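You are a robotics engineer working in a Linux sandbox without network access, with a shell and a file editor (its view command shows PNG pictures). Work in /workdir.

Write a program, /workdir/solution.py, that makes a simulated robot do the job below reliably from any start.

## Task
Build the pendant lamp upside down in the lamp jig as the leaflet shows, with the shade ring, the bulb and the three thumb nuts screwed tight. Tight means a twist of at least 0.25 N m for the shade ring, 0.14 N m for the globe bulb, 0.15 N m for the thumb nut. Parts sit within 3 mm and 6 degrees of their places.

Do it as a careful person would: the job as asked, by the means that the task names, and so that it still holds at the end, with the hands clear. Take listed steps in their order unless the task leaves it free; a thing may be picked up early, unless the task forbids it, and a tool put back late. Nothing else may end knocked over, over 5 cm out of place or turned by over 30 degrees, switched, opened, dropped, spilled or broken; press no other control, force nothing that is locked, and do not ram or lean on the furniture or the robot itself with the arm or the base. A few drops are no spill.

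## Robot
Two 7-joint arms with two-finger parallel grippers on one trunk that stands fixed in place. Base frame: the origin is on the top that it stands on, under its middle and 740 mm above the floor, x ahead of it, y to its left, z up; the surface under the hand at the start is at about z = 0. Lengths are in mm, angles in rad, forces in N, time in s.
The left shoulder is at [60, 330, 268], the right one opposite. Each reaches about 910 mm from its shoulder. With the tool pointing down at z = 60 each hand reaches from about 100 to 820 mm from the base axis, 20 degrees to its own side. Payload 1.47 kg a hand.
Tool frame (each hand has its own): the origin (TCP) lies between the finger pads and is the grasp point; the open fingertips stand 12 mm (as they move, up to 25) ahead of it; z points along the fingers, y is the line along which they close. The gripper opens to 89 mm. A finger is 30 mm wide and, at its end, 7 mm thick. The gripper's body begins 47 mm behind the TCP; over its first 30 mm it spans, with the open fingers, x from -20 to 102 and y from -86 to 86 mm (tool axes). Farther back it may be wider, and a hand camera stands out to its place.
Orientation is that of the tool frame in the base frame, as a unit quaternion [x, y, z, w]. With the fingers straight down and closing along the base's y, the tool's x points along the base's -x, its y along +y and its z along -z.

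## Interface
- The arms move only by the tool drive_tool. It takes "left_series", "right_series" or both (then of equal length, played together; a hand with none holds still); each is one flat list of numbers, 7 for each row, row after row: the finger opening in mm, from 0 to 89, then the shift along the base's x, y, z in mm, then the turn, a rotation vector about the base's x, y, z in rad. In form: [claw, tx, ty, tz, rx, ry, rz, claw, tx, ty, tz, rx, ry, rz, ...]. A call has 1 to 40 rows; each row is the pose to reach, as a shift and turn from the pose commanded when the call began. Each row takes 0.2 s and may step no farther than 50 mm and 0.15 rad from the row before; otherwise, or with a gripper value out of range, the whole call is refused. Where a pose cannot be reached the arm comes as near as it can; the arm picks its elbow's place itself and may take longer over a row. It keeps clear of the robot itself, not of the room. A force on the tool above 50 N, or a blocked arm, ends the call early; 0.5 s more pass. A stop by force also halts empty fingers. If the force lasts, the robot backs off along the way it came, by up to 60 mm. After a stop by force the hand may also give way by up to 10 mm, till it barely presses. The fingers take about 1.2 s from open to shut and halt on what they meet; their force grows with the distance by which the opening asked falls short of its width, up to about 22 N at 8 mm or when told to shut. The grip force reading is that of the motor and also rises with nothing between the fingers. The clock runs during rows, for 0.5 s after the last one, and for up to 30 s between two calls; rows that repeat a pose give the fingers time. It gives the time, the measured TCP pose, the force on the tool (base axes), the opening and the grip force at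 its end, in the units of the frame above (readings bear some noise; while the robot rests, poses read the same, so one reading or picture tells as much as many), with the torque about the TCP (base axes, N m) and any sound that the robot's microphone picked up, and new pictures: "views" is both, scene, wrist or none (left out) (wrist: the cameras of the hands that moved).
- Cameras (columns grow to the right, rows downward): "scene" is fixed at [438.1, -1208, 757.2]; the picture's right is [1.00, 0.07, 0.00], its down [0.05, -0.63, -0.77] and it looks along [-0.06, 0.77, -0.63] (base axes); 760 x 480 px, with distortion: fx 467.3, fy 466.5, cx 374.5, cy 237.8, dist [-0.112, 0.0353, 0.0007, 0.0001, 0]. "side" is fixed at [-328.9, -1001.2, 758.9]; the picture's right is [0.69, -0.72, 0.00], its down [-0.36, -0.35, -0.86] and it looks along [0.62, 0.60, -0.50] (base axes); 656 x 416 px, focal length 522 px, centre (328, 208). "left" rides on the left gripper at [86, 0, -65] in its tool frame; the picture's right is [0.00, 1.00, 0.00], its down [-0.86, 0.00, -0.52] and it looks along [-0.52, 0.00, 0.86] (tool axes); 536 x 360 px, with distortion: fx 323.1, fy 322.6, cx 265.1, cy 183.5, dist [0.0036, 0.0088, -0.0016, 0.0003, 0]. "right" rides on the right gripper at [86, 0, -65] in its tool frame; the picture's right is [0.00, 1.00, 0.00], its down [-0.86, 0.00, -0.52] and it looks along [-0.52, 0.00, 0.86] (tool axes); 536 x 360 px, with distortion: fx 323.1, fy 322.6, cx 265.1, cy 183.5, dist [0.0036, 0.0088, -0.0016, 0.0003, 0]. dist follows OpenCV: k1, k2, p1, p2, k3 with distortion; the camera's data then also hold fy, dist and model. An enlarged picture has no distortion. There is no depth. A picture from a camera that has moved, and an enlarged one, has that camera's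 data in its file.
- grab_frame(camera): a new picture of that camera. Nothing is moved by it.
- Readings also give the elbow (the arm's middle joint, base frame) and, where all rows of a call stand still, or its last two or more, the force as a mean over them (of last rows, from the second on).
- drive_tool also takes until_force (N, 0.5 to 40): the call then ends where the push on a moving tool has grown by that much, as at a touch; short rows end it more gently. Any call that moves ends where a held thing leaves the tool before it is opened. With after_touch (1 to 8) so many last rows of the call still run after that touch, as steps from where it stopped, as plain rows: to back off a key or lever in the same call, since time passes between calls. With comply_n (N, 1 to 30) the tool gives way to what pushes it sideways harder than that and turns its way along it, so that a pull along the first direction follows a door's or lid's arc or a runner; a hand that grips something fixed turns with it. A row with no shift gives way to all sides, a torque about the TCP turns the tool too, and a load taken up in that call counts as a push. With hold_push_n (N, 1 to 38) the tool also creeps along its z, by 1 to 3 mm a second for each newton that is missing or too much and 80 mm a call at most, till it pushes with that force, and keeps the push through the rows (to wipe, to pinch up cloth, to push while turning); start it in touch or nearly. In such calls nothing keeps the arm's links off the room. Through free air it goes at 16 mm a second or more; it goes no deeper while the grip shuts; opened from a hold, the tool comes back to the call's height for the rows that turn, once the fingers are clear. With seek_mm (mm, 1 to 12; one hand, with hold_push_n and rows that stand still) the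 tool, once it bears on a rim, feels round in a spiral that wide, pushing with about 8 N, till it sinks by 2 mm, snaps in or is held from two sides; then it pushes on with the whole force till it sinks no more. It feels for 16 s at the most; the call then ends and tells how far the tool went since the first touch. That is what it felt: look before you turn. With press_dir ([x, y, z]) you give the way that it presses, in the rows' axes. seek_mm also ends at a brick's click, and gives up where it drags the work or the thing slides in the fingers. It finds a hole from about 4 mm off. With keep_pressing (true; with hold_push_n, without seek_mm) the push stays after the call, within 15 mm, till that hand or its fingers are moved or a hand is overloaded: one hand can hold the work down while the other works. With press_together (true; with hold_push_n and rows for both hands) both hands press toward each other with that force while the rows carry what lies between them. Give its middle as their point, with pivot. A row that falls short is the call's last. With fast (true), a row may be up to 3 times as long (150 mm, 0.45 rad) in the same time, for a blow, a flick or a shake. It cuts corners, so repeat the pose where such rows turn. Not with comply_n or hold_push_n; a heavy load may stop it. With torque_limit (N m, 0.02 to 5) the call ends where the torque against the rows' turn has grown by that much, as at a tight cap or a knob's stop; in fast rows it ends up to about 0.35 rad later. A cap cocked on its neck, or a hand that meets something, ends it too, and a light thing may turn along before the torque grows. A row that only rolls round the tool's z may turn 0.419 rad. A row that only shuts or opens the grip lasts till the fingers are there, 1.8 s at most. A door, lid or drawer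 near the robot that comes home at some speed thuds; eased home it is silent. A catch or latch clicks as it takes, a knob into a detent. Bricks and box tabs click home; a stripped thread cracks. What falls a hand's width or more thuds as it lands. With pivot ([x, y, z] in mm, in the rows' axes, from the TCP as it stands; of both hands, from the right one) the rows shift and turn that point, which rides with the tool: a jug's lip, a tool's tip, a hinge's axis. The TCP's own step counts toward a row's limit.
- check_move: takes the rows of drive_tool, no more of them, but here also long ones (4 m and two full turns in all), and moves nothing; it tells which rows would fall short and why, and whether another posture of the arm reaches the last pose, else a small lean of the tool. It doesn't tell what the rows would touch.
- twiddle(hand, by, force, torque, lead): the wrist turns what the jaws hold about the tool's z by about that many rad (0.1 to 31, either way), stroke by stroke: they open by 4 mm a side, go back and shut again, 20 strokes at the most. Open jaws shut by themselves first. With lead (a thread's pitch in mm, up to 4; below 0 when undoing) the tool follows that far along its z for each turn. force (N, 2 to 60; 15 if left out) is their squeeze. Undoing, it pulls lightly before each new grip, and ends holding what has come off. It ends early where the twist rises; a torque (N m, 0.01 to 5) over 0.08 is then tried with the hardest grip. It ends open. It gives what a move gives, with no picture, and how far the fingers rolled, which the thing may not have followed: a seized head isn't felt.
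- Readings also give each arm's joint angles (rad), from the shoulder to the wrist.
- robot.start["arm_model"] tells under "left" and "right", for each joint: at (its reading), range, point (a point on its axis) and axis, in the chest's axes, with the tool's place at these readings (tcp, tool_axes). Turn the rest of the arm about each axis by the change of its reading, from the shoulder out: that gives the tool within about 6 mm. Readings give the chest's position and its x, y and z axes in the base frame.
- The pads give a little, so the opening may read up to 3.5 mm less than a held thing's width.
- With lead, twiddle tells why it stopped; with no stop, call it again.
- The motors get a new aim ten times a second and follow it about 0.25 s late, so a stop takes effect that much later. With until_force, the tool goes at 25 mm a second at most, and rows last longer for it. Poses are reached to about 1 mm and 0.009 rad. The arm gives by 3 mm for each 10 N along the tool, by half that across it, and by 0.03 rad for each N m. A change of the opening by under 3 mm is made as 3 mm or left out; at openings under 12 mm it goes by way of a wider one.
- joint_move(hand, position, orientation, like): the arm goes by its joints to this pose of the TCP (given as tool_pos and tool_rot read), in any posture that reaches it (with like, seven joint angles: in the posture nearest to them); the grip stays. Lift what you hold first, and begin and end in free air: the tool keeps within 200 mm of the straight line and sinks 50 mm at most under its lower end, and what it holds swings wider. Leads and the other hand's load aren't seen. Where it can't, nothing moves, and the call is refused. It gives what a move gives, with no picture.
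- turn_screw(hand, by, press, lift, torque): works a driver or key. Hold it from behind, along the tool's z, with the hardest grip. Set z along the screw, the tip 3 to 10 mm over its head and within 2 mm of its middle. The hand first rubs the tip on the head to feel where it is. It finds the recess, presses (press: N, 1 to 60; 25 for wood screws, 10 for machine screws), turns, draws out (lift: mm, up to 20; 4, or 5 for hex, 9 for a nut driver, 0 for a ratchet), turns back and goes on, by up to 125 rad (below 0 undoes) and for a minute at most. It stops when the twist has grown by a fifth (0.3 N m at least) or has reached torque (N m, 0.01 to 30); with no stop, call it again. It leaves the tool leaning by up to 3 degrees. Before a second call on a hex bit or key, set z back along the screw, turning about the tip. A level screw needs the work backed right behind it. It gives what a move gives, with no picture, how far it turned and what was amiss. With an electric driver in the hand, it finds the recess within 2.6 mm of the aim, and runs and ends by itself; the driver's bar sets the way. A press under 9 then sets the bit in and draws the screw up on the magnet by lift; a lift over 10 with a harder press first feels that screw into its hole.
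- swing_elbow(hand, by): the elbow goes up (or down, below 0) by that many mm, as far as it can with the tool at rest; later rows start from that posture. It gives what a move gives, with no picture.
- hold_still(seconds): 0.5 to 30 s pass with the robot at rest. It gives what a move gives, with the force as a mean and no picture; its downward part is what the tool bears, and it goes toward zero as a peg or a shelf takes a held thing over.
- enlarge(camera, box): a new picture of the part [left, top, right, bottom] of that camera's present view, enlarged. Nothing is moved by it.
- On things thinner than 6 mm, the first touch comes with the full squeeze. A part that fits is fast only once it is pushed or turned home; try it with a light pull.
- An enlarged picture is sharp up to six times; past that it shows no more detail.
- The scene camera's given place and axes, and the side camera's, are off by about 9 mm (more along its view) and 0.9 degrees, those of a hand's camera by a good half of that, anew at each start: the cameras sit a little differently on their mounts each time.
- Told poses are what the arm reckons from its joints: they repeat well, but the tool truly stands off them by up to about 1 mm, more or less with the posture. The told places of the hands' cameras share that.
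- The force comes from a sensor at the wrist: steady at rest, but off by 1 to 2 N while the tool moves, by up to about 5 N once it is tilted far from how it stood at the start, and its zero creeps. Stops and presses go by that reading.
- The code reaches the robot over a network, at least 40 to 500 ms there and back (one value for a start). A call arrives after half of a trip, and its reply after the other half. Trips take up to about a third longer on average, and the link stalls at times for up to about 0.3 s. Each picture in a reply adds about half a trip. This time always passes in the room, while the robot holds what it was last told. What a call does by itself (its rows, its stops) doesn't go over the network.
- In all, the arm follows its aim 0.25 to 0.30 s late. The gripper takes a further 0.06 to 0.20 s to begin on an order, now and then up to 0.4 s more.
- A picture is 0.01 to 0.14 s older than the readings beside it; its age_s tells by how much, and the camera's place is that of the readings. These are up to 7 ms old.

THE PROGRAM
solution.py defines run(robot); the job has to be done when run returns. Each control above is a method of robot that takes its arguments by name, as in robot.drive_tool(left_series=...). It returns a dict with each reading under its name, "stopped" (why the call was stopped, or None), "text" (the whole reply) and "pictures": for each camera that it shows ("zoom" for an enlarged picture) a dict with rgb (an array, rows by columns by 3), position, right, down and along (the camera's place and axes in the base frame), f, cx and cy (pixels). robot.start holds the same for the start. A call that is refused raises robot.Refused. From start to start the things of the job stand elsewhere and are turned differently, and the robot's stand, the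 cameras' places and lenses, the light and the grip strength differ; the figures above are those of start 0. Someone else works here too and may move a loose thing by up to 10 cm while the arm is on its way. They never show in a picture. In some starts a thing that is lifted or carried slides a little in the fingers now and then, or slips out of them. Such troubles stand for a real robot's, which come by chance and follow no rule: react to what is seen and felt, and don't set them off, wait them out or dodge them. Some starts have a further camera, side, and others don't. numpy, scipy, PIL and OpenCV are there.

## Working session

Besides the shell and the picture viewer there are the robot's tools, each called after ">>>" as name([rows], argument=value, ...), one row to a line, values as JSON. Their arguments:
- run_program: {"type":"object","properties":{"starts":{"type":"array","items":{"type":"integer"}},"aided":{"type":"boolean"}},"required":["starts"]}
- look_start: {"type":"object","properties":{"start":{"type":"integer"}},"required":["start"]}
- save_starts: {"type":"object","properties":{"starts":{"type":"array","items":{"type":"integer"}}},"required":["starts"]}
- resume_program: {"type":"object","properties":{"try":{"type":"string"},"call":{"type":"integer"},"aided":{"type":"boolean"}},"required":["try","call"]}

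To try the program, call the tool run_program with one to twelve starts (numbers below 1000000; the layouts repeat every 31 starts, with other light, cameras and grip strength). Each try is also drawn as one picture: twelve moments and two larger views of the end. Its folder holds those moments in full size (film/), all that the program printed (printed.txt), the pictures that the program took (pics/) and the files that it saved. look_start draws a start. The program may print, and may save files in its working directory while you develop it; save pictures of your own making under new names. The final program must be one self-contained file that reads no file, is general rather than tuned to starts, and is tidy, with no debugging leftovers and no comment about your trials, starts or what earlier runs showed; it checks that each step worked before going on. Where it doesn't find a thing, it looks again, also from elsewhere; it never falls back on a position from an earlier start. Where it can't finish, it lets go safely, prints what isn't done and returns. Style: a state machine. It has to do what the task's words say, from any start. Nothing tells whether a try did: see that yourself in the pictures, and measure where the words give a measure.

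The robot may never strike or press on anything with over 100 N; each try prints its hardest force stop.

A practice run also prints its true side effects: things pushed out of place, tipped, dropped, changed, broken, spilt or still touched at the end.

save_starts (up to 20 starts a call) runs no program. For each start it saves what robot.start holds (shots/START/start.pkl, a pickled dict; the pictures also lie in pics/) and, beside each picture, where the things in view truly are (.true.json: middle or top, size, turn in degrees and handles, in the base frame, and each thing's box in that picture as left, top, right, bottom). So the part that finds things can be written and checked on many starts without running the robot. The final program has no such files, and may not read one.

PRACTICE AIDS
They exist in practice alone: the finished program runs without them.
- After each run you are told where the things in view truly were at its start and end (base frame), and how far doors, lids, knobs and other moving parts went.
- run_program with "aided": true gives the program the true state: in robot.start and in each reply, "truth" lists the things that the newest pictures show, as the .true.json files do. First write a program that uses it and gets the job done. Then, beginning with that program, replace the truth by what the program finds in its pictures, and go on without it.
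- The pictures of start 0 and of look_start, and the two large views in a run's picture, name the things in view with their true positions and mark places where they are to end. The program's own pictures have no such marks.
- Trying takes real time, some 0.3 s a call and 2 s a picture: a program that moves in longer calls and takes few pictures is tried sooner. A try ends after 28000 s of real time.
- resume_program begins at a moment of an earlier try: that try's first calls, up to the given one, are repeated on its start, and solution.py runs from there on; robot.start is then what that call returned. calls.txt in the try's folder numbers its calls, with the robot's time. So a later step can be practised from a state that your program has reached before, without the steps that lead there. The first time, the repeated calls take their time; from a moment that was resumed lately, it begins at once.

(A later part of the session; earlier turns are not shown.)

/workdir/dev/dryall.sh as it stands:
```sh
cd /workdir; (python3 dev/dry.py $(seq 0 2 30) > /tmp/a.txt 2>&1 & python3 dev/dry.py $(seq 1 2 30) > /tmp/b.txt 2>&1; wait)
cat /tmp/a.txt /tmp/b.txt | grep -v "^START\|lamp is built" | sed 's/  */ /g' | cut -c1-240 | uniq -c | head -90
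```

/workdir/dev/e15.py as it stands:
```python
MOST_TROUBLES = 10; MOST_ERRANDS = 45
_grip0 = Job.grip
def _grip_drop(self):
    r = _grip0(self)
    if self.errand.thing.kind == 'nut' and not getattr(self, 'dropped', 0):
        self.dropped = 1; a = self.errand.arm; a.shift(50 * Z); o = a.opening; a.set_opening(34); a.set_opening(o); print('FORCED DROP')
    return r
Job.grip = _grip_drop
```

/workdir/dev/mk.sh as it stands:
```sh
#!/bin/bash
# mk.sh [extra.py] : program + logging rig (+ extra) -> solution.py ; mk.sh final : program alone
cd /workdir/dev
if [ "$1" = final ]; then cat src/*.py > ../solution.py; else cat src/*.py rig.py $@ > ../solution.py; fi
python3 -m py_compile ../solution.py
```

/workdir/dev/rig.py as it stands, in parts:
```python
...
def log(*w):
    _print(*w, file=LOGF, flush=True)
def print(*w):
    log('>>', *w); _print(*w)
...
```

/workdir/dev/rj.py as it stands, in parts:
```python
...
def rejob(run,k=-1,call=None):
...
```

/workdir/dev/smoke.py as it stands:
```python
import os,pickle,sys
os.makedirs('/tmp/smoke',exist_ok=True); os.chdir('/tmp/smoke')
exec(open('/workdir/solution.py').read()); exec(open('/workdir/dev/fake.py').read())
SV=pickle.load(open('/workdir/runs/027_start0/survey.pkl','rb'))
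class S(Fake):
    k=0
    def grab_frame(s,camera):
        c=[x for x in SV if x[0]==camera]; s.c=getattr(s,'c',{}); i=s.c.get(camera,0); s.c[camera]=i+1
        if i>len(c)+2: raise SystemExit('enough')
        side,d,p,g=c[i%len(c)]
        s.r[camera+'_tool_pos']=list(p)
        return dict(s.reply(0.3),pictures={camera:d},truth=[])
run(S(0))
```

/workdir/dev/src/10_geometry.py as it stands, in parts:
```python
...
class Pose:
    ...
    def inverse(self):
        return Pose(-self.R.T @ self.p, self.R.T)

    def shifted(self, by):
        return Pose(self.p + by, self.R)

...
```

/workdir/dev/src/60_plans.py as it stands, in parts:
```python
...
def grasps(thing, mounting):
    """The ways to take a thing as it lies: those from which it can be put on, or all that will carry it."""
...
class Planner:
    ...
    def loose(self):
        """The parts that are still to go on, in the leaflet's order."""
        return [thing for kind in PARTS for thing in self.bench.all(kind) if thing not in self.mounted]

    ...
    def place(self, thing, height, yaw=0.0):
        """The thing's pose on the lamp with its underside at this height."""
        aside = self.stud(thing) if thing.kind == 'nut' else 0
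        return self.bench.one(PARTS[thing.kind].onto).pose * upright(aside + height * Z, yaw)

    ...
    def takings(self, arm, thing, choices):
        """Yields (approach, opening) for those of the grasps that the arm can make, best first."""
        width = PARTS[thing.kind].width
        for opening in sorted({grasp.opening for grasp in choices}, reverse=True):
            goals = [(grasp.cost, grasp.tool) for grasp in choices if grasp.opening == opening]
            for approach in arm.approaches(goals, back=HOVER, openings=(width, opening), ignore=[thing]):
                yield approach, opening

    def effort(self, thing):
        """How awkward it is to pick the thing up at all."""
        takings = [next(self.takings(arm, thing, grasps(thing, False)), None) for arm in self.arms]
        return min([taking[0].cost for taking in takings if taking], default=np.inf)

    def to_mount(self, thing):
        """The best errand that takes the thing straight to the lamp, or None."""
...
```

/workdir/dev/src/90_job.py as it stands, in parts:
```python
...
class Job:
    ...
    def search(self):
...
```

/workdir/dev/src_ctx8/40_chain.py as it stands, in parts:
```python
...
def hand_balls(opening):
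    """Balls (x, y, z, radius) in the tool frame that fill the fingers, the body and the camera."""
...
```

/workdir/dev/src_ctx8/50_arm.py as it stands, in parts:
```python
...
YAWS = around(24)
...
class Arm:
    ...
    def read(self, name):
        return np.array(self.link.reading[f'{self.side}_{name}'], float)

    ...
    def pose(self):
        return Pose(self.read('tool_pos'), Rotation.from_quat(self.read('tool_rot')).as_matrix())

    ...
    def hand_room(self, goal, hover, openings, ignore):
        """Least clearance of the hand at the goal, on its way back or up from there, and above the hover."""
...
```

```bash
cd /workdir && bash dev/dryall.sh > /tmp/dry.txt 2>&1; cat /tmp/dry.txt
```

```text
      1 0 errands 16 sim 852 cpu 33 via [1] barred [0, 0]
      1 NOROUTE left shade [463. 194. 109.]->[431. -33. 241.] q0 [ 0.57 0.02 0.02 2.52 -1.18 0.77 -2.47] q1 [ 0.54 0.04 -0.02 2.11 0.9 0.99 -0.26] tops [334, 367, 385, 406] [[84.0, 84.0], [45.0, 45.0]]
      1 2 errands 17 sim 851 cpu 37 via [2] barred [0, 0]
      1 4 errands 17 sim 887 cpu 28 via [2] barred [0, 0]
      1 6 errands 16 sim 854 cpu 22 via [2] barred [0, 0]
      1 8 errands 17 sim 856 cpu 22 via [3] barred [0, 0]
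      1 NOROUTE left shade [414. 161. 109.]->[431. -33. 241.] q0 [ 0.77 0.03 0.01 2.49 -0.96 0.96 -2.36] q1 [ 0.54 0.04 -0.02 2.11 0.9 0.99 -0.26] tops [409, 412, 415, 406] [[84.0, 84.0], [45.0, 45.0]]
      1 10 errands 18 sim 904 cpu 28 via [4] barred [0, 0]
      1 12 errands 15 sim 816 cpu 20 via [4] barred [0, 0]
      1 14 errands 15 sim 815 cpu 20 via [4] barred [0, 0]
      1 16 errands 17 sim 883 cpu 30 via [4] barred [0, 0]
      1 18 errands 15 sim 810 cpu 21 via [4] barred [0, 0]
      1 20 errands 18 sim 883 cpu 26 via [4] barred [0, 0]
      1 22 errands 18 sim 883 cpu 33 via [4] barred [0, 0]
      1 24 errands 14 sim 786 cpu 22 via [4] barred [0, 0]
      1 26 errands 16 sim 841 cpu 32 via [4] barred [0, 0]
      1 28 errands 16 sim 827 cpu 31 via [4] barred [0, 0]
      1 30 errands 18 sim 896 cpu 29 via [4] barred [0, 0]
      1 NOROUTE left shade [450. 211. 109.]->[431. -33. 241.] q0 [ 0.59 0.04 0.02 2.49 -1.04 0.9 -2.4 ] q1 [ 0.54 0.04 -0.02 2.11 0.9 0.99 -0.26] tops [409, 412, 415, 406] [[84.0, 84.0], [45.0, 45.0]]
      1 1 errands 17 sim 854 cpu 29 via [1] barred [0, 0]
      1 3 errands 17 sim 863 cpu 26 via [1] barred [0, 0]
      1 5 errands 17 sim 854 cpu 26 via [1] barred [0, 0]
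      1 7 errands 18 sim 899 cpu 27 via [1] barred [0, 0]
      1 NOROUTE left shade [397. 177. 109.]->[431. -33. 241.] q0 [ 0.74 -0.11 0.02 2.65 -1.1 0.85 -2.41] q1 [ 0.54 0.04 -0.02 2.11 0.9 0.99 -0.25] tops [379, 412, 415, 406] [[84.0, 84.0], [37.0, 45.0]]
      1 9 errands 17 sim 877 cpu 40 via [2] barred [0, 0]
      1 11 errands 16 sim 836 cpu 21 via [2] barred [0, 0]
      1 13 errands 15 sim 813 cpu 22 via [2] barred [0, 0]
      1 15 errands 15 sim 814 cpu 20 via [2] barred [0, 0]
      1 17 errands 15 sim 805 cpu 22 via [2] barred [0, 0]
      1 19 errands 18 sim 900 cpu 30 via [2] barred [0, 0]
      1 21 errands 17 sim 865 cpu 24 via [2] barred [0, 0]
      1 23 errands 16 sim 837 cpu 25 via [2] barred [0, 0]
      1 25 errands 15 sim 828 cpu 20 via [2] barred [0, 0]
      1 27 errands 16 sim 833 cpu 29 via [2] barred [0, 0]
      1 29 errands 16 sim 830 cpu 28 via [3] barred [0, 0]
```

```bash
cd /workdir && dev/mk.sh e15.py && python3 dev/smoke.py 2>&1 | tail -3
```

```text
GRIP: the fingers have missed the socket
enough
```

>>> run_program(starts=[18,20,21,22,27,28,29,35,40,41,44,57], aided=true)

```text
start 18: the program ran to its end; ended at 1654 s after 548 calls; force stops 0; side effects: none; picture: runs/036_start18/film.png
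truly, at the start (base frame, mm): lamp socket middle [400.0, -410.0, 51.0], turned -11.0 degrees; neck sleeve middle [201.0, -252.0, 16.0], turned 118.0 degrees; brass collar middle [157.0, 53.0, 6.0], turned 44.0 degrees; dome shade middle [417.0, 291.0, 47.0], turned 94.0 degrees; heat washer middle [310.0, 38.0, 17.0], turned -88.0 degrees; wire guard middle [529.0, -621.0, 34.0], turned -166.0 degrees; shade ring middle [261.0, -78.0, 7.0], turned 59.0 degrees; globe bulb middle [316.0, -460.0, 20.0], turned 30.0 degrees; thumb nut middle [429.0, 13.0, 8.0], turned -165.0 degrees; thumb nut middle [308.0, -242.0, 8.0], turned -20.0 degrees; thumb nut middle [345.0, -324.0, 8.0], turned 97.0 degrees; socket block middle [485.0, -310.0, 19.0], turned -90.0 degrees; lamp leaflet middle [652.0, -89.0, 133.0], turned -86.0 degrees; washer rest middle [310.0, 38.0, 8.0], turned -88.0 degrees
truly, at the end (base frame, mm): lamp socket middle [405.0, -130.0, 66.0], turned 87.0 degrees; neck sleeve middle [405.0, -130.0, 67.0], turned 114.0 degrees; brass collar middle [404.0, -130.0, 89.0], turned -4.0 degrees; dome shade middle [404.0, -130.0, 142.0], turned 25.0 degrees; heat washer middle [406.0, -130.0, 100.0], turned -92.0 degrees; wire guard middle [414.0, -131.0, 209.0], turned -94.0 degrees; shade ring middle [405.0, -130.0, 109.0], turned 60.0 degrees; globe bulb middle [405.0, -130.0, 137.0], turned 178.0 degrees; thumb nut middle [357.0, -31.0, 186.0], turned 164.0 degrees; thumb nut middle [514.0, -139.0, 186.0], turned 16.0 degrees; thumb nut middle [342.0, -221.0, 186.0], turned 74.0 degrees
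FORCED DROP
SET_ASIDE: the nut has left the grip
Looking for the nut.
The lamp is built.

start 20: the program ran to its end; ended at 1647 s after 637 calls; force stops 0; side effects: none; picture: runs/036_start20/film.png
truly, at the start (base frame, mm): lamp socket middle [389.0, -343.0, 51.0], turned -148.0 degrees; neck sleeve middle [252.0, -432.0, 16.0], turned -153.0 degrees; brass collar middle [241.0, -46.0, 6.0], turned -122.0 degrees; dome shade middle [402.0, 313.0, 47.0], turned -96.0 degrees; heat washer middle [486.0, 22.0, 17.0], turned -119.0 degrees; wire guard middle [485.0, -586.0, 34.0], turned 43.0 degrees; shade ring middle [265.0, -187.0, 7.0], turned 177.0 degrees; globe bulb middle [548.0, -136.0, 20.0], turned 55.0 degrees; thumb nut middle [291.0, -125.0, 8.0], turned -78.0 degrees; thumb nut middle [410.0, -242.0, 8.0], turned 122.0 degrees; thumb nut middle [287.0, -258.0, 8.0], turned -109.0 degrees; washer rest middle [486.0, 22.0, 8.0], turned -119.0 degrees; socket block middle [485.0, -310.0, 19.0], turned -90.0 degrees; lamp leaflet middle [674.0, -150.0, 133.0], turned -90.0 degrees
truly, at the end (base frame, mm): lamp socket middle [405.0, -130.0, 66.0], turned -93.0 degrees; neck sleeve middle [405.0, -130.0, 67.0], turned -142.0 degrees; brass collar middle [405.0, -130.0, 89.0], turned -154.0 degrees; dome shade middle [404.0, -129.0, 142.0], turned -65.0 degrees; heat washer middle [405.0, -129.0, 100.0], turned -124.0 degrees; wire guard middle [396.0, -124.0, 209.0], turned 55.0 degrees; shade ring middle [405.0, -130.0, 109.0], turned 134.0 degrees; globe bulb middle [405.0, -130.0, 137.0], turned -151.0 degrees; thumb nut middle [395.0, -239.0, 186.0], turned -2.0 degrees; thumb nut middle [314.0, -66.0, 186.0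], turned 106.0 degrees; thumb nut middle [504.0, -83.0, 186.0], turned -72.0 degrees
FORCED DROP
SET_ASIDE: the nut has left the grip
Looking for the nut.
The lamp is built.

start 21: the program ran to its end; ended at 539 s after 254 calls; force stops 0; side effects: none; picture: runs/036_start21/film.png
truly, at the start (base frame, mm): lamp socket middle [370.0, -241.0, 51.0], turned 179.0 degrees; neck sleeve middle [262.0, -233.0, 16.0], turned -177.0 degrees; brass collar middle [134.0, -80.0, 6.0], turned 16.0 degrees; dome shade middle [549.0, 247.0, 47.0], turned 69.0 degrees; heat washer middle [443.0, -13.0, 17.0], turned -116.0 degrees; wire guard middle [353.0, -576.0, 34.0], turned -163.0 degrees; shade ring middle [269.0, 72.0, 7.0], turned 112.0 degrees; globe bulb middle [512.0, -206.0, 20.0], turned -41.0 degrees; thumb nut middle [196.0, -217.0, 8.0], turned -23.0 degrees; thumb nut middle [408.0, -296.0, 8.0], turned 26.0 degrees; thumb nut middle [294.0, -70.0, 8.0], turned -24.0 degrees; washer rest middle [443.0, -13.0, 8.0], turned -116.0 degrees; socket block middle [485.0, -310.0, 19.0], turned -90.0 degrees; lamp leaflet middle [682.0, -166.0, 133.0], turned -90.0 degrees
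truly, at the end (base frame, mm): lamp socket middle [405.0, -131.0, 66.0], turned 90.0 degrees; neck sleeve middle [406.0, -131.0, 67.0], turned -161.0 degrees; dome shade middle [406.0, -131.0, 142.0], turned 33.0 degrees; heat washer middle [380.0, 121.0, 2.0], turned -101.0 degrees; wire guard middle [353.0, -576.0, 34.0], turned -163.0 degrees; shade ring middle [219.0, 42.0, 7.0], turned 112.0 degrees; globe bulb middle [540.0, -475.0, 20.0], turned 91.0 degrees; thumb nut middle [196.0, -217.0, 8.0], turned -23.0 degrees; thumb nut middle [408.0, -296.0, 8.0], turned 26.0 degrees; thumb nut middle [266.0, -116.0, 8.0], turned -42.0 degrees
FORCED DROP
SET_ASIDE: the nut has left the grip
Looking for the nut.
No way is known to bring the washer to the jig.
No way is known to bring the washer to the jig.
No way is known to bring the washer to the jig.
Not done: washer, ring, bulb, guard, nut, nut, nut.

start 22: the program ran to its end; ended at 565 s after 306 calls; force stops 0; side effects: none; picture: runs/036_start22/film.png
truly, at the start (base frame, mm): lamp socket middle [510.0, -175.0, 51.0], turned -50.0 degrees; neck sleeve middle [260.0, -83.0, 16.0], turned -55.0 degrees; brass collar middle [176.0, -192.0, 6.0], turned 117.0 degrees; dome shade middle [385.0, 288.0, 47.0], turned -29.0 degrees; heat washer middle [380.0, 43.0, 17.0], turned -110.0 degrees; wire guard middle [327.0, -608.0, 34.0], turned -106.0 degrees; shade ring middle [312.0, -217.0, 7.0], turned -92.0 degrees; globe bulb middle [401.0, -304.0, 20.0], turned 106.0 degrees; thumb nut middle [458.0, -14.0, 8.0], turned -110.0 degrees; thumb nut middle [194.0, -301.0, 8.0], turned -149.0 degrees; thumb nut middle [350.0, -134.0, 8.0], turned 65.0 degrees; socket block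 middle [485.0, -310.0, 19.0], turned -90.0 degrees; washer rest middle [380.0, 43.0, 8.0], turned -110.0 degrees; lamp leaflet middle [678.0, -179.0, 133.0], turned -91.0 degrees
truly, at the end (base frame, mm): lamp socket middle [405.0, -131.0, 66.0], turned -92.0 degrees; neck sleeve middle [404.0, -131.0, 67.0], turned -45.0 degrees; brass collar middle [404.0, -131.0, 89.0], turned 134.0 degrees; dome shade middle [404.0, -131.0, 142.0], turned 14.0 degrees; heat washer middle [260.0, 89.0, 2.0], turned -96.0 degrees; wire guard middle [327.0, -608.0, 34.0], turned -106.0 degrees; shade ring middle [201.0, -53.0, 7.0], turned -92.0 degrees; globe bulb middle [401.0, -304.0, 20.0], turned 106.0 degrees; thumb nut middle [521.0, 148.0, 8.0], turned -92.0 degrees; thumb nut middle [194.0, -301.0, 8.0], turned -149.0 degrees; thumb nut middle [501.0, 69.0, 8.0], turned 98.0 degrees
FORCED DROP
SET_ASIDE: the nut has left the grip
Looking for the nut.
GRIP: the fingers have missed the nut
No way is known to bring the washer to the jig.
No way is known to bring the washer to the jig.
No way is known to bring the washer to the jig.
Not done: washer, ring, bulb, guard, nut, nut, nut.

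start 27: the program ran to its end; ended at 2027 s after 809 calls; force stops 0; side effects: none; picture: runs/036_start27/film.png
truly, at the start (base frame, mm): lamp socket middle [396.0, -374.0, 51.0], turned 23.0 degrees; neck sleeve middle [482.0, -177.0, 16.0], turned -66.0 degrees; brass collar middle [211.0, -64.0, 6.0], turned 142.0 degrees; dome shade middle [443.0, 262.0, 47.0], turned -78.0 degrees; heat washer middle [376.0, 52.0, 17.0], turned -81.0 degrees; wire guard middle [579.0, -546.0, 34.0], turned 171.0 degrees; shade ring middle [243.0, -191.0, 7.0], turned 157.0 degrees; globe bulb middle [254.0, -456.0, 20.0], turned 169.0 degrees; thumb nut middle [405.0, -309.0, 8.0], turned 120.0 degrees; thumb nut middle [315.0, -91.0, 8.0], turned -44.0 degrees; thumb nut middle [333.0, -156.0, 8.0], turned -173.0 degrees; washer rest middle [376.0, 52.0, 8.0], turned -81.0 degrees; lamp leaflet middle [661.0, -173.0, 133.0], turned -95.0 degrees; socket block middle [485.0, -310.0, 19.0], turned -90.0 degrees
truly, at the end (base frame, mm): lamp socket middle [405.0, -131.0, 66.0], turned 87.0 degrees; neck sleeve middle [405.0, -131.0, 67.0], turned -68.0 degrees; brass collar middle [405.0, -130.0, 89.0], turned 148.0 degrees; dome shade middle [405.0, -130.0, 142.0], turned 10.0 degrees; heat washer middle [406.0, -131.0, 100.0], turned -101.0 degrees; wire guard middle [414.0, -133.0, 209.0], turned -110.0 degrees; shade ring middle [405.0, -131.0, 109.0], turned 29.0 degrees; globe bulb middle [405.0, -131.0, 137.0], turned -33.0 degrees; thumb nut middle [321.0, -201.0, 186.0], turned 87.0 degrees; thumb nut middle [385.0, -22.0, 186.0], turned -93.0 degrees; thumb nut middle [508.0, -167.0, 186.0], turned -93.0 degrees
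GRIP: the fingers do not get to the ring
FORCED DROP
SET_ASIDE: the nut has left the grip
Looking for the nut.
No way is known to bring the washer to the jig.
INSERT: the ring does not go on
INSERT: the ring does not go on
The lamp is built.

start 28: the program ran to its end; ended at 1748 s after 647 calls; force stops 0; side effects: none; picture: runs/036_start28/film.png
truly, at the start (base frame, mm): lamp socket middle [363.0, -284.0, 51.0], turned 103.0 degrees; neck sleeve middle [153.0, -103.0, 16.0], turned 107.0 degrees; brass collar middle [325.0, -196.0, 6.0], turned -86.0 degrees; dome shade middle [308.0, 287.0, 47.0], turned 14.0 degrees; heat washer middle [367.0, -3.0, 17.0], turned -91.0 degrees; wire guard middle [581.0, -593.0, 34.0], turned -175.0 degrees; shade ring middle [487.0, -64.0, 7.0], turned 148.0 degrees; globe bulb middle [284.0, -458.0, 20.0], turned -159.0 degrees; thumb nut middle [147.0, -190.0, 8.0], turned -26.0 degrees; thumb nut middle [329.0, -116.0, 8.0], turned -40.0 degrees; thumb nut middle [245.0, -254.0, 8.0], turned 13.0 degrees; lamp leaflet middle [671.0, -193.0, 133.0], turned -92.0 degrees; washer rest middle [367.0, -3.0, 8.0], turned -91.0 degrees; socket block middle [485.0, -310.0, 19.0], turned -90.0 degrees
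truly, at the end (base frame, mm): lamp socket middle [405.0, -129.0, 66.0], turned 87.0 degrees; neck sleeve middle [405.0, -129.0, 67.0], turned 141.0 degrees; brass collar middle [405.0, -129.0, 89.0], turned -75.0 degrees; dome shade middle [405.0, -129.0, 142.0], turned 133.0 degrees; heat washer middle [405.0, -129.0, 100.0], turned -107.0 degrees; wire guard middle [415.0, -131.0, 209.0], turned -107.0 degrees; shade ring middle [405.0, -129.0, 109.0], turned 122.0 degrees; globe bulb middle [405.0, -129.0, 137.0], turned -46.0 degrees; thumb nut middle [510.0, -160.0, 186.0], turned 115.0 degrees; thumb nut middle [325.0, -204.0, 186.0], turned -88.0 degrees; thumb nut middle [379.0, -22.0, 186.0], turned 62.0 degrees
FORCED DROP
SET_ASIDE: the nut has left the grip
Looking for the nut.
SET_ASIDE: stopped (right hand): the held thing left the tool; the commanded pose is now the measured one
Looking for the nut.
The lamp is built.

start 29: the program ran to its end; ended at 1631 s after 590 calls; force stops 0; side effects: none; picture: runs/036_start29/film.png
truly, at the start (base frame, mm): lamp socket middle [364.0, -283.0, 51.0], turned -139.0 degrees; neck sleeve middle [233.0, -360.0, 16.0], turned -92.0 degrees; brass collar middle [166.0, -259.0, 6.0], turned 95.0 degrees; dome shade middle [574.0, 275.0, 47.0], turned -141.0 degrees; heat washer middle [355.0, 5.0, 17.0], turned -90.0 degrees; wire guard middle [475.0, -616.0, 34.0], turned -165.0 degrees; shade ring middle [123.0, 10.0, 7.0], turned -140.0 degrees; globe bulb middle [457.0, -35.0, 20.0], turned -19.0 degrees; thumb nut middle [510.0, -45.0, 8.0], turned -173.0 degrees; thumb nut middle [238.0, -30.0, 8.0], turned -145.0 degrees; thumb nut middle [271.0, -113.0, 8.0], turned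 7.0 degrees; washer rest middle [355.0, 5.0, 8.0], turned -90.0 degrees; socket block middle [485.0, -310.0, 19.0], turned -90.0 degrees; lamp leaflet middle [674.0, -161.0, 133.0], turned -89.0 degrees
truly, at the end (base frame, mm): lamp socket middle [405.0, -130.0, 66.0], turned -92.0 degrees; dome shade middle [404.0, -130.0, 142.0], turned 149.0 degrees; heat washer middle [404.0, -130.0, 100.0], turned -106.0 degrees; wire guard middle [414.0, -130.0, 209.0], turned -92.0 degrees; shade ring middle [405.0, -130.0, 109.0], turned -126.0 degrees; globe bulb middle [405.0, -130.0, 137.0], turned 180.0 degrees; thumb nut middle [352.0, -34.0, 186.0], turned 152.0 degrees; thumb nut middle [347.0, -224.0, 186.0], turned 126.0 degrees; thumb nut middle [514.0, -133.0, 186.0], turned -82.0 degrees
FORCED DROP
SET_ASIDE: the nut has left the grip
Looking for the nut.
The lamp is built.

start 35: the program ran to its end; ended at 1862 s after 658 calls; force stops 0; side effects: none; picture: runs/036_start35/film.png
truly, at the start (base frame, mm): lamp socket middle [166.0, 77.0, 51.0], turned -134.0 degrees; neck sleeve middle [247.0, 484.0, 16.0], turned 7.0 degrees; brass collar middle [152.0, 259.0, 6.0], turned -151.0 degrees; dome shade middle [424.0, 697.0, 47.0], turned 17.0 degrees; heat washer middle [419.0, 409.0, 17.0], turned -94.0 degrees; wire guard middle [424.0, -212.0, 34.0], turned 106.0 degrees; shade ring middle [518.0, 270.0, 7.0], turned -172.0 degrees; globe bulb middle [256.0, 228.0, 20.0], turned 5.0 degrees; thumb nut middle [341.0, 217.0, 8.0], turned -95.0 degrees; thumb nut middle [343.0, 279.0, 8.0], turned -155.0 degrees; thumb nut middle [553.0, 94.0, 8.0], turned -100.0 degrees; washer rest middle [419.0, 409.0, 8.0],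 turned -94.0 degrees; socket block middle [485.0, 90.0, 19.0], turned -90.0 degrees; lamp leaflet middle [678.0, 255.0, 133.0], turned -90.0 degrees
truly, at the end (base frame, mm): lamp socket middle [405.0, 270.0, 66.0], turned -93.0 degrees; neck sleeve middle [405.0, 269.0, 67.0], turned -44.0 degrees; dome shade middle [405.0, 269.0, 142.0], turned -23.0 degrees; heat washer middle [405.0, 269.0, 100.0], turned -132.0 degrees; wire guard middle [395.0, 267.0, 209.0], turned 97.0 degrees; shade ring middle [405.0, 270.0, 109.0], turned 169.0 degrees; globe bulb middle [405.0, 270.0, 137.0], turned -121.0 degrees; thumb nut middle [471.0, 182.0, 186.0], turned -124.0 degrees; thumb nut middle [447.0, 371.0, 186.0], turned -47.0 degrees; thumb nut middle [296.0, 255.0, 186.0], turned -22.0 degrees
FORCED DROP
SET_ASIDE: the nut has left the grip
Looking for the nut.
The lamp is built.

start 40: the program ran to its end; ended at 1800 s after 633 calls; force stops 0; side effects: none; picture: runs/036_start40/film.png
truly, at the start (base frame, mm): lamp socket middle [555.0, -184.0, 31.0], turned 100.0 degrees; neck sleeve middle [483.0, -70.0, 16.0], turned 90.0 degrees; brass collar middle [158.0, 38.0, 6.0], turned 61.0 degrees; dome shade middle [475.0, 240.0, 47.0], turned -171.0 degrees; heat washer middle [380.0, 40.0, 17.0], turned -102.0 degrees; wire guard middle [383.0, -489.0, 34.0], turned 82.0 degrees; shade ring middle [331.0, -90.0, 7.0], turned 11.0 degrees; globe bulb middle [267.0, -363.0, 20.0], turned -82.0 degrees; thumb nut middle [368.0, -267.0, 8.0], turned 44.0 degrees; thumb nut middle [229.0, -53.0, 8.0], turned 144.0 degrees; thumb nut middle [245.0, -108.0, 8.0], turned 63.0 degrees; socket block middle [475.0, -262.0, 19.0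], turned -85.0 degrees; washer rest middle [380.0, 40.0, 8.0], turned -102.0 degrees; lamp leaflet middle [679.0, -127.0, 133.0], turned -89.0 degrees
truly, at the end (base frame, mm): lamp socket middle [405.0, -130.0, 66.0], turned -93.0 degrees; neck sleeve middle [405.0, -130.0, 67.0], turned 86.0 degrees; brass collar middle [405.0, -130.0, 89.0], turned 12.0 degrees; dome shade middle [405.0, -130.0, 142.0], turned 10.0 degrees; heat washer middle [405.0, -131.0, 100.0], turned -92.0 degrees; wire guard middle [398.0, -136.0, 209.0], turned 130.0 degrees; shade ring middle [405.0, -130.0, 109.0], turned -33.0 degrees; globe bulb middle [405.0, -130.0, 137.0], turned 115.0 degrees; thumb nut middle [509.0, -167.0, 186.0], turned 74.0 degrees; thumb nut middle [321.0, -201.0, 186.0], turned 150.0 degrees; thumb nut middle [386.0, -22.0, 186.0], turned -50.0 degrees
FORCED DROP
SET_ASIDE: the nut has left the grip
Looking for the nut.
The lamp is built.

start 41: the program ran to its end; ended at 1780 s after 720 calls; force stops 0; side effects: none; picture: runs/036_start41/film.png
truly, at the start (base frame, mm): lamp socket middle [527.0, -205.0, 23.0], turned -114.0 degrees; neck sleeve middle [439.0, 38.0, 16.0], turned -3.0 degrees; brass collar middle [304.0, -277.0, 6.0], turned -16.0 degrees; dome shade middle [480.0, 237.0, 47.0], turned 79.0 degrees; heat washer middle [261.0, -98.0, 17.0], turned -113.0 degrees; wire guard middle [515.0, -561.0, 34.0], turned -5.0 degrees; shade ring middle [280.0, 9.0, 7.0], turned 51.0 degrees; globe bulb middle [361.0, -397.0, 20.0], turned -23.0 degrees; thumb nut middle [243.0, -475.0, 8.0], turned -30.0 degrees; thumb nut middle [529.0, -136.0, 8.0], turned 168.0 degrees; thumb nut middle [175.0, -384.0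, 8.0], turned -30.0 degrees; lamp leaflet middle [672.0, -168.0, 133.0], turned -89.0 degrees; washer rest middle [261.0, -98.0, 8.0], turned -113.0 degrees; socket block middle [485.0, -312.0, 19.0], turned -91.0 degrees
truly, at the end (base frame, mm): lamp socket middle [405.0, -129.0, 66.0], turned 88.0 degrees; neck sleeve middle [405.0, -129.0, 67.0], turned -22.0 degrees; brass collar middle [405.0, -129.0, 89.0], turned -5.0 degrees; dome shade middle [406.0, -129.0, 142.0], turned 25.0 degrees; heat washer middle [405.0, -129.0, 100.0], turned -161.0 degrees; wire guard middle [402.0, -120.0, 209.0], turned 25.0 degrees; shade ring middle [405.0, -129.0, 109.0], turned 18.0 degrees; globe bulb middle [405.0, -129.0, 137.0], turned 176.0 degrees; thumb nut middle [343.0, -220.0, 186.0], turned -20.0 degrees; thumb nut middle [515.0, -138.0, 186.0], turned 143.0 degrees; thumb nut middle [358.0, -30.0, 186.0], turned 73.0 degrees
FORCED DROP
SET_ASIDE: the nut has left the grip
Looking for the nut.
SET_ASIDE: stopped (left hand): the held thing left the tool; the commanded pose is now the measured one
Looking for the nut.
No way is known to bring the washer to the jig.
INSERT: the ring does not go on
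The lamp is built.

start 44: the program ran to its end; ended at 1507 s after 601 calls; force stops 0; side effects: none; picture: runs/036_start44/film.png
truly, at the start (base frame, mm): lamp socket middle [566.0, -278.0, 36.0], turned 89.0 degrees; neck sleeve middle [194.0, 82.0, 16.0], turned 105.0 degrees; brass collar middle [255.0, -194.0, 6.0], turned -55.0 degrees; dome shade middle [495.0, 233.0, 47.0], turned -69.0 degrees; heat washer middle [346.0, 7.0, 17.0], turned -56.0 degrees; wire guard middle [577.0, -581.0, 34.0], turned 25.0 degrees; shade ring middle [394.0, -248.0, 7.0], turned -13.0 degrees; globe bulb middle [418.0, -339.0, 20.0], turned -15.0 degrees; thumb nut middle [278.0, -89.0, 8.0], turned -124.0 degrees; thumb nut middle [152.0, -78.0, 8.0], turned -96.0 degrees; thumb nut middle [278.0, -264.0, 8.0], turned -156.0 degrees; washer rest middle [346.0, 7.0, 8.0], turned -56.0 degrees; lamp leaflet middle [679.0, -150.0, 133.0], turned -89.0 degrees; socket block middle [485.0, -310.0, 19.0], turned -90.0 degrees
truly, at the end (base frame, mm): lamp socket middle [405.0, -130.0, 66.0], turned -92.0 degrees; neck sleeve middle [405.0, -130.0, 67.0], turned 57.0 degrees; brass collar middle [404.0, -131.0, 89.0], turned -42.0 degrees; dome shade middle [404.0, -130.0, 142.0], turned -153.0 degrees; heat washer middle [405.0, -130.0, 100.0], turned -89.0 degrees; wire guard middle [395.0, -129.0, 209.0], turned 87.0 degrees; shade ring middle [405.0, -130.0, 109.0], turned 4.0 degrees; globe bulb middle [405.0, -130.0, 137.0], turned 117.0 degrees; thumb nut middle [202.0, 216.0, 10.0], turned -33.0 degrees; thumb nut middle [197.0, 12.0, 10.0], turned 136.0 degrees; thumb nut middle [294.0, -124.0, 186.0], turned -177.0 degrees
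FORCED DROP
SET_ASIDE: the nut has left the grip
Looking for the nut.
ALIGN: stopped (right hand): the held thing left the tool; the commanded pose is now the measured one
Looking for the nut.
GRIP: the fingers do not get to the nut
SET_ASIDE: stopped (left hand): the held thing left the tool; the commanded pose is now the measured one
Looking for the nut.
No way is known to bring the nut to the jig.
No way is known to bring the nut to the jig.
No way is known to bring the nut to the jig.
Not done: nut, nut.

start 57: the program ran to its end; ended at 1663 s after 602 calls; force stops 0; side effects: none; picture: runs/036_start57/film.png
truly, at the start (base frame, mm): lamp socket middle [229.0, -29.0, 51.0], turned 131.0 degrees; neck sleeve middle [247.0, 311.0, 16.0], turned -97.0 degrees; brass collar middle [247.0, 475.0, 6.0], turned 111.0 degrees; dome shade middle [464.0, 711.0, 47.0], turned -166.0 degrees; heat washer middle [373.0, 499.0, 17.0], turned -70.0 degrees; wire guard middle [535.0, -111.0, 34.0], turned 170.0 degrees; shade ring middle [484.0, 343.0, 7.0], turned 154.0 degrees; globe bulb middle [351.0, 190.0, 20.0], turned 144.0 degrees; thumb nut middle [284.0, 45.0, 8.0], turned -20.0 degrees; thumb nut middle [456.0, 530.0, 8.0], turned 72.0 degrees; thumb nut middle [454.0, 249.0, 8.0], turned -145.0 degrees; washer rest middle [373.0, 499.0, 8.0], turned -70.0 degrees; socket block middle [485.0, 140.0, 19.0], turned -90.0 degrees; lamp leaflet middle [676.0, 297.0, 133.0], turned -92.0 degrees
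truly, at the end (base frame, mm): lamp socket middle [405.0, 320.0, 66.0], turned 87.0 degrees; neck sleeve middle [405.0, 320.0, 67.0], turned -158.0 degrees; brass collar middle [405.0, 320.0, 89.0], turned 64.0 degrees; dome shade middle [404.0, 320.0, 142.0], turned -166.0 degrees; heat washer middle [405.0, 320.0, 100.0], turned -72.0 degrees; wire guard middle [406.0, 310.0, 209.0], turned -166.0 degrees; shade ring middle [405.0, 320.0, 109.0], turned 170.0 degrees; globe bulb middle [405.0, 320.0, 137.0], turned -136.0 degrees; thumb nut middle [484.0, 396.0, 186.0], turned 35.0 degrees; thumb nut middle [299.0, 350.0, 186.0], turned 8.0 degrees; thumb nut middle [431.0, 213.0, 186.0], turned -162.0 degrees; washer rest middle [373.0, 499.0, 8.0], turned -70.0 degrees; valve block middle [435.0, -840.0, 14.0], turned -90.0 degrees
FORCED DROP
SET_ASIDE: the nut has left the grip
Looking for the nut.
The lamp is built.
```

```bash
cd /workdir; cat dev/rj.py; cat dev/lg.sh; grep -n "^[A-Z>]" runs/036_start21/log.txt | tail -22; grep -n "shade" runs/036_start21/log.txt | tail -6 | cut -c1-200
```

```text
# rebuild a Job from a logged moment: j=rejob('030_start8',-1)
exec(open('/workdir/dev/t7.py').read())
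def rejob(run,k=-1,call=None):
    R=Rec(run); S=int(run.split('start')[1])%31; B=R.r['bench']
    n,things,joints=B[k] if call is None else [b for b in B if b[0]<=call][-1]
    r=Fake(S); j=Job(r); j.R=R; j.n=n
    for kind,pose,m in things:
        t=Thing(kind,Pose(*pose)); j.bench.add(t)
        if m: j.planner.mounted.append(t)
    j.planner.mounted.sort(key=lambda t:ORDER.index(t.kind))
    for a in j.arms: setq(j,a,joints[a.side])
    return j
def setq(j,a,q):
    p,f,_,_=a.chain.forward(q); d={f'{a.side}_joint angles':list(q),f'{a.side}_tool_pos':list(p[0]),f'{a.side}_tool_rot':list(Rotation.from_matrix(f[0]).as_quat())}
    a.link.reading.update(d); a.link.robot.r.update(d)
#!/bin/bash
# lg.sh run from to [pattern-to-drop]: compact view of a log
grep -n "" runs/$1/log.txt | sed -n "$2,$3p" | grep -v "${4:-XXXX}" | sed 's/ M\[[^]]*\]//; s/  */ /g; s/\[ /[/g; s/ \]/]/g; s/stopped in row [0-9]* ([a-z]* hand): //; s/truetilt/tt/; s/ real=[0-9]*//; s/\.0\([],]\)/\1/g' | cut -c1-${W:-190}
238:PLAN t=400.8 real=1184 
239:APPROACH t=400.8 real=1184 right ring spot=[220.   41.4   0. ]
243:GRIP t=404.9 real=1196 
249:SET_ASIDE t=416.7 real=1230 
258:PLAN t=432.4 real=1287 
259:APPROACH t=432.4 real=1291 left nut spot=[200.  -58.6   0. ]
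265:PLAN t=447.7 real=1332 
266:APPROACH t=447.7 real=1335 left shade spot=None
270:GRIP t=456.5 real=1358 
276:ALIGN t=469.0 real=1387 
281:INSERT t=473.4 real=1407 
295:CHECK t=496.2 real=1478 
300:PLAN t=499.3 real=1486 
301:>> No way is known to bring the washer to the jig.
302:SEARCH t=499.3 real=1486 
312:PLAN t=520.5 real=1531 
313:>> No way is known to bring the washer to the jig.
314:SEARCH t=520.5 real=1531 
323:PLAN t=535.0 real=1563 
324:>> No way is known to bring the washer to the jig.
325:FINISH t=535.0 real=1563 
327:>> Not done: washer, ring, bulb, guard, nut, nut, nut.
290:   fit21@230 (0.6, 93) 0.59 moved [-0.3 -1.3  0.3] shade [ 405.6 -130.7   94.7] tilt 0.2 ERR [ 0.4  0.4 -0.3] yawerr 2 truetilt 0 
294:   height shade 80.5
298:   fit22@234 (0.66, 229) 0.66 moved [ 0.2 -0.4  0.1] shade [ 405.2 -131.1   94.6] tilt 0.2 ERR [-0.7 -0.  -0.4] yawerr 1 truetilt 0 
299:   height shade 80.0
311:   have [('leaflet', 727, -170), ('shade', 406, -130), ('guard', 357, -559), ('block', 484, -311), ('jig', 405, -130), ('bulb', 540, -479), ('sleeve', 406, -130), ('collar', 405, -130), ('ring', 2
322:   have [('leaflet', 727, -170), ('shade', 406, -130), ('guard', 357, -559), ('block', 484, -311), ('jig', 405, -130), ('bulb', 540, -479), ('sleeve', 406, -130), ('collar', 405, -130), ('ring', 2
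```

```bash
cd /workdir && cat > /tmp/q2.py <<'EOF'
import sys; sys.argv=['x']
exec(open('/workdir/dev/rj.py').read())
for run in ('036_start21','036_start22','036_start27','036_start41','036_start18','036_start20','036_start28'):
    R=Rec(run); k=[i for i,b in enumerate(R.r['bench']) if sum(m for _,_,m in b[1])==4][0]
    j=rejob(run,k); pl=j.planner; t=pl.loose[0]; print(run,t.kind,t.pose.p, 'eff',pl.effort(t), 'place',pl.place(t,83).p,np.degrees(pl.place(t,83).tilt), 'errand',bool(pl.to_mount(t)))
    for a in j.arms:
        tk=list(islice(pl.takings(a,t,grasps(t,True)),1))
        if not tk: continue
        g=tk[0][0].goal.inverse()*t.pose
        goals=[(pl.place(t,83,y)*g.inverse()).shifted(3*Z) for y in YAWS]
        print('  ',a.side,'room',np.array([a.hand_room(x,x.shifted(70*Z),(56,68),[t]) for x in goals[::3]]),'min z',min(tk[0][0].goal(hand_balls(56)[:,:3])[:,2]), [round(x.pose.p[2],1) for x in pl.mounted])
EOF
python3 /tmp/q2.py
```

```text
036_start21 washer [379.86 119.99  -1.16] eff inf place [ 405.49 -130.03   97.26] 0.0 errand False
036_start22 washer [260.53  88.82  -2.6 ] eff inf place [ 403.26 -130.99   98.99] 0.0 errand False
036_start27 washer [238.79  46.98  -1.28] eff inf place [ 404.41 -129.82   99.19] 0.0 errand False
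036_start41 washer [181.07  58.06  -1.13] eff inf place [ 405.57 -129.29   97.69] 0.0 errand False
036_start18 washer [309.48  38.44  14.1 ] eff 2.7538381478870186 place [ 405.01 -129.71   98.48] 0.0 errand True
   left room [3.8 3.8 3.8 3.8 3.8 3.8 3.8 3.8] min z 14.601584144534016 [np.float64(15.5), np.float64(51.5), np.float64(83.5), np.float64(95.5)]
   right room [3.8 3.8 3.8 3.8 3.8 3.8 3.8 3.8] min z 14.601584144534016 [np.float64(15.5), np.float64(51.5), np.float64(83.5), np.float64(95.5)]
036_start20 washer [379.23  88.73  -0.48] eff 0.14596515816594766 place [ 404.97 -129.61   98.22] 0.0 errand True
   left room [3.8 3.8 3.8 3.8 3.8 3.8 3.8 3.8] min z 0.017424751470606736 [np.float64(15.2), np.float64(51.2), np.float64(83.2), np.float64(95.2)]
   right room [3.8 3.8 3.8 3.8 3.8 3.8 3.8 3.8] min z 0.017424751470606736 [np.float64(15.2), np.float64(51.2), np.float64(83.2), np.float64(95.2)]
036_start28 washer [240.6   21.97  -0.73] eff 0.138780715980566 place [ 404.59 -129.83   97.92] 0.0 errand True
   left room [3.8 3.8 3.8 3.8 3.8 3.8 3.8 3.8] min z -0.23156253680862804 [np.float64(14.9), np.float64(50.9), np.float64(82.9), np.float64(94.9)]
   right room [3.8 3.8 3.8 3.8 3.8 3.8 3.8 3.8] min z -0.23156253680862804 [np.float64(14.9), np.float64(50.9), np.float64(82.9), np.float64(94.9)]
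```

```bash
cd /workdir && cat > /tmp/q3.py <<'EOF'
import re,glob,numpy as np
np.set_printoptions(precision=2,suppress=True)
for run in ('034','036'):
    E={}
    for f in glob.glob(f'/workdir/runs/{run}_*/log.txt'):
        for l in open(f):
            m=re.search(r'sight@\d+ (\d+) .*\] (\w+) \[.*tilt ([\d.]+) ERR \[(.*?)\]',l)
            if m and 'FAILED' not in l and m[1]!='40' and float(m[3])<5: E.setdefault(m[2],[]).append([float(x) for x in m[4].split()])
    print(run,' '.join(f'{k}:{np.median(np.array(v)[:,2]):.1f}±{np.std(np.array(v)[:,2]):.1f}(xy {np.sqrt(np.median((np.array(v)[:,:2]**2).sum(1))):.1f})' for k,v in sorted(E.items())))
EOF
python3 /tmp/q3.py; diff dev/src_ctx7/50_arm.py dev/src/50_arm.py | grep -n "1.0\|inf" | head -5; for s in 18 20 21 22 27 28 29 35 40 41 44 57; do echo "== $s"; grep "sight@.* nut \|^>>\|APPROACH.*nut" runs/036_start$s/log.txt | awk '/FORCED/{f=1} f' | grep -v "40 \[.*tilt 0.0.*truetilt 0" | head -${N:-7} | sed 's/  */ /g; s/real=[0-9]* //; s/\[(.*)\] moved//' | grep -v "FORCED\|left the grip\|Looking" | cut -c1-130; done
```

```text
034 collar:0.2±0.9(xy 0.9) guard:0.1±0.2(xy 0.3) nut:0.0±0.3(xy 0.5) ring:0.0±0.5(xy 0.6) shade:0.3±0.6(xy 0.6) sleeve:-0.7±0.4(xy 0.7) socket:-0.3±0.3(xy 0.6) washer:0.0±0.3(xy 0.8)
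036 collar:-0.3±0.3(xy 0.8) guard:0.1±0.4(xy 0.8) nut:0.1±0.4(xy 0.6) ring:-0.2±0.5(xy 0.6) shade:-0.2±0.7(xy 0.8) sleeve:-0.4±0.7(xy 0.7) socket:-0.4±0.2(xy 0.8) washer:-0.1±0.4(xy 0.7)
3:<                 + np.maximum(0, np.abs(q[:, 4]) - 1.0))
6:>                 + np.maximum(0, np.abs(q[:, 4]) - 1.0) + max(0, 300 - flat_distance(goal.p, self.other.chain.shoulder)) / 35)
== 18
APPROACH t=842.1 right nut spot=[420. 90.3 0. ]
 sight@357 150  [ 1. -1.3 -2.1] nut [428.5 12.2 -1.5] tilt 0.0 ERR [-0.5 -0.8 -1.5] truetilt 0 
 sight@372 100  [ 0.3 -0.4 0.7] nut [420.3 89.9 0.7] tilt 0.0 ERR [0.3 0.9 0.7] truetilt 0 
APPROACH t=879.1 right nut spot=None
== 20
APPROACH t=362.7 right nut spot=[ 360. -351.6 0. ]
 sight@214 150  [-0.1 0. 0.1] nut [ 287.7 -257.7 0.5] tilt 0.0 
 sight@227 100  [0.1 0.6 0.4] nut [ 360.1 -351. 0.4] tilt 0.0 
APPROACH t=398.9 right nut spot=[ 380. -431.6 0. ]
== 21
APPROACH t=432.4 left nut spot=[200. -58.6 0. ]
 sight@210 150  [-0.5 -0.1 3.9] nut [ 265.5 -117. 15.9] tilt 180.0 ERR [-0.5 -1. -0.1] truetilt 180 
>> No way is known to bring the washer to the jig.
>> No way is known to bring the washer to the jig.
== 22
APPROACH t=382.7 left nut spot=[500. 67.3 0. ]
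 sight@211 150  [-0.3 0.3 1.5] nut [458.1 -14.2 0.4] tilt 0.0 ERR [ 0.1 -0.2 0.4] truetilt 0 
>> GRIP: the fingers have missed the nut
APPROACH t=419.3 left nut spot=[500. 67.3 0. ]
== 27
APPROACH t=441.8 left nut spot=[200. -53. 0.]
 sight@238 150  [ 0.4 -0.2 -0. ] nut [315. -91.9 0.2] tilt 0.0 ERR [-0. -0.9 0.2] truetilt 0 
 sight@251 100  [ 0.1 -0. 0.1] nut [200.1 -53. 0.1] tilt 0.0 ERR [ 0.1 -0. 0.1] truetilt 0 
APPROACH t=481.7 left nut spot=[180. 7. 0.]
== 28
APPROACH t=322.3 right nut spot=[ 360. -357.3 0. ]
 sight@179 150  [ 0. -2.1 1.5] nut [ 318.3 -179.7 16. ] tilt 180.0 ERR [0.3 0.3 0. ] truetilt 180 
APPROACH t=337.8 right nut spot=[368. 102.7 18.9]
 sight@181 150  [ 0. -0.3 0.2] nut [ 318.3 -180. 16.2] tilt 180.0 ERR [0.3 0. 0.2] truetilt 180 
== 29
APPROACH t=371.1 left nut spot=[260. 81.3 0. ]
 sight@212 150  [-0.9 0.4 1.6] nut [509.9 -45.3 0.4] tilt 0.0 ERR [-0.1 -0.3 0.4] truetilt 0 
 sight@226 100  [ 0.4 -0.1 0.5] nut [260.4 81.2 0.5] tilt 0.0 ERR [0.4 0.2 0.5] truetilt 0 
APPROACH t=403.0 left nut spot=[180. -78.7 0. ]
== 35
APPROACH t=412.9 right nut spot=[240. 80.7 0. ]
 sight@209 150  [-0.6 1.3 0.7] nut [342.7 279.2 0.7] tilt 0.0 ERR [-0.3 0.2 0.7] truetilt 0 
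 sight@225 100  [0.5 0. 0.3] nut [240.5 80.7 0.3] tilt 0.0 ERR [-0.5 -0.3 0.3] truetilt 0 
APPROACH t=980.7 left nut spot=None
== 40
APPROACH t=353.8 right nut spot=[ 359.8 -340.9 11.1]
 sight@192 150  [0. 0.3 0.4] nut [ 287.6 -264.6 10. ] tilt 90.0 ERR [-0.3 0.1 0. ] truetilt 90 
 sight@208 100  [-2.3 0.2 -1.1] nut [ 357.2 -340.7 10. ] tilt 90.0 ERR [-0.3 0.3 0. ] truetilt 90 
APPROACH t=976.2 right nut spot=[240. 31.1 0. ]
== 41
APPROACH t=321.8 left nut spot=[340. 99.3 0. ]
 sight@182 150  [-0.1 -1.3 0.6] nut [ 528.5 -135.9 0.2] tilt 0.0 ERR [-0.5 0.1 0.2] truetilt 0 
>> SET_ASIDE: stopped (left hand): the held thing left the tool; the commanded pose is now the measured one
== 44
APPROACH t=902.2 left nut spot=None
 sight@386 150  [ 0.3 -0.1 -0.4] nut [ 278. -264.9 -0.1] tilt 0.0 ERR [-0. -0.9 -0.1] truetilt 0 
APPROACH t=1168.2 right nut spot=None
 sight@447 150  [-0.1 0.7 0.2] nut [151.8 -78.1 -0.2] tilt 0.0 ERR [-0.2 -0.1 -0.2] truetilt 0 
== 57
 sight@171 40  [ 0.1 0.1 -0.1] nut [285.3 44.1 -0.1] tilt 0.0 
APPROACH t=318.0 left nut spot=[380. 83.6 0. ]
 sight@174 150  [2.4 1.7 2.1] nut [488.6 288.9 16.1] tilt 180.0 
APPROACH t=330.9 left nut spot=[348. -16.4 18.8]
```

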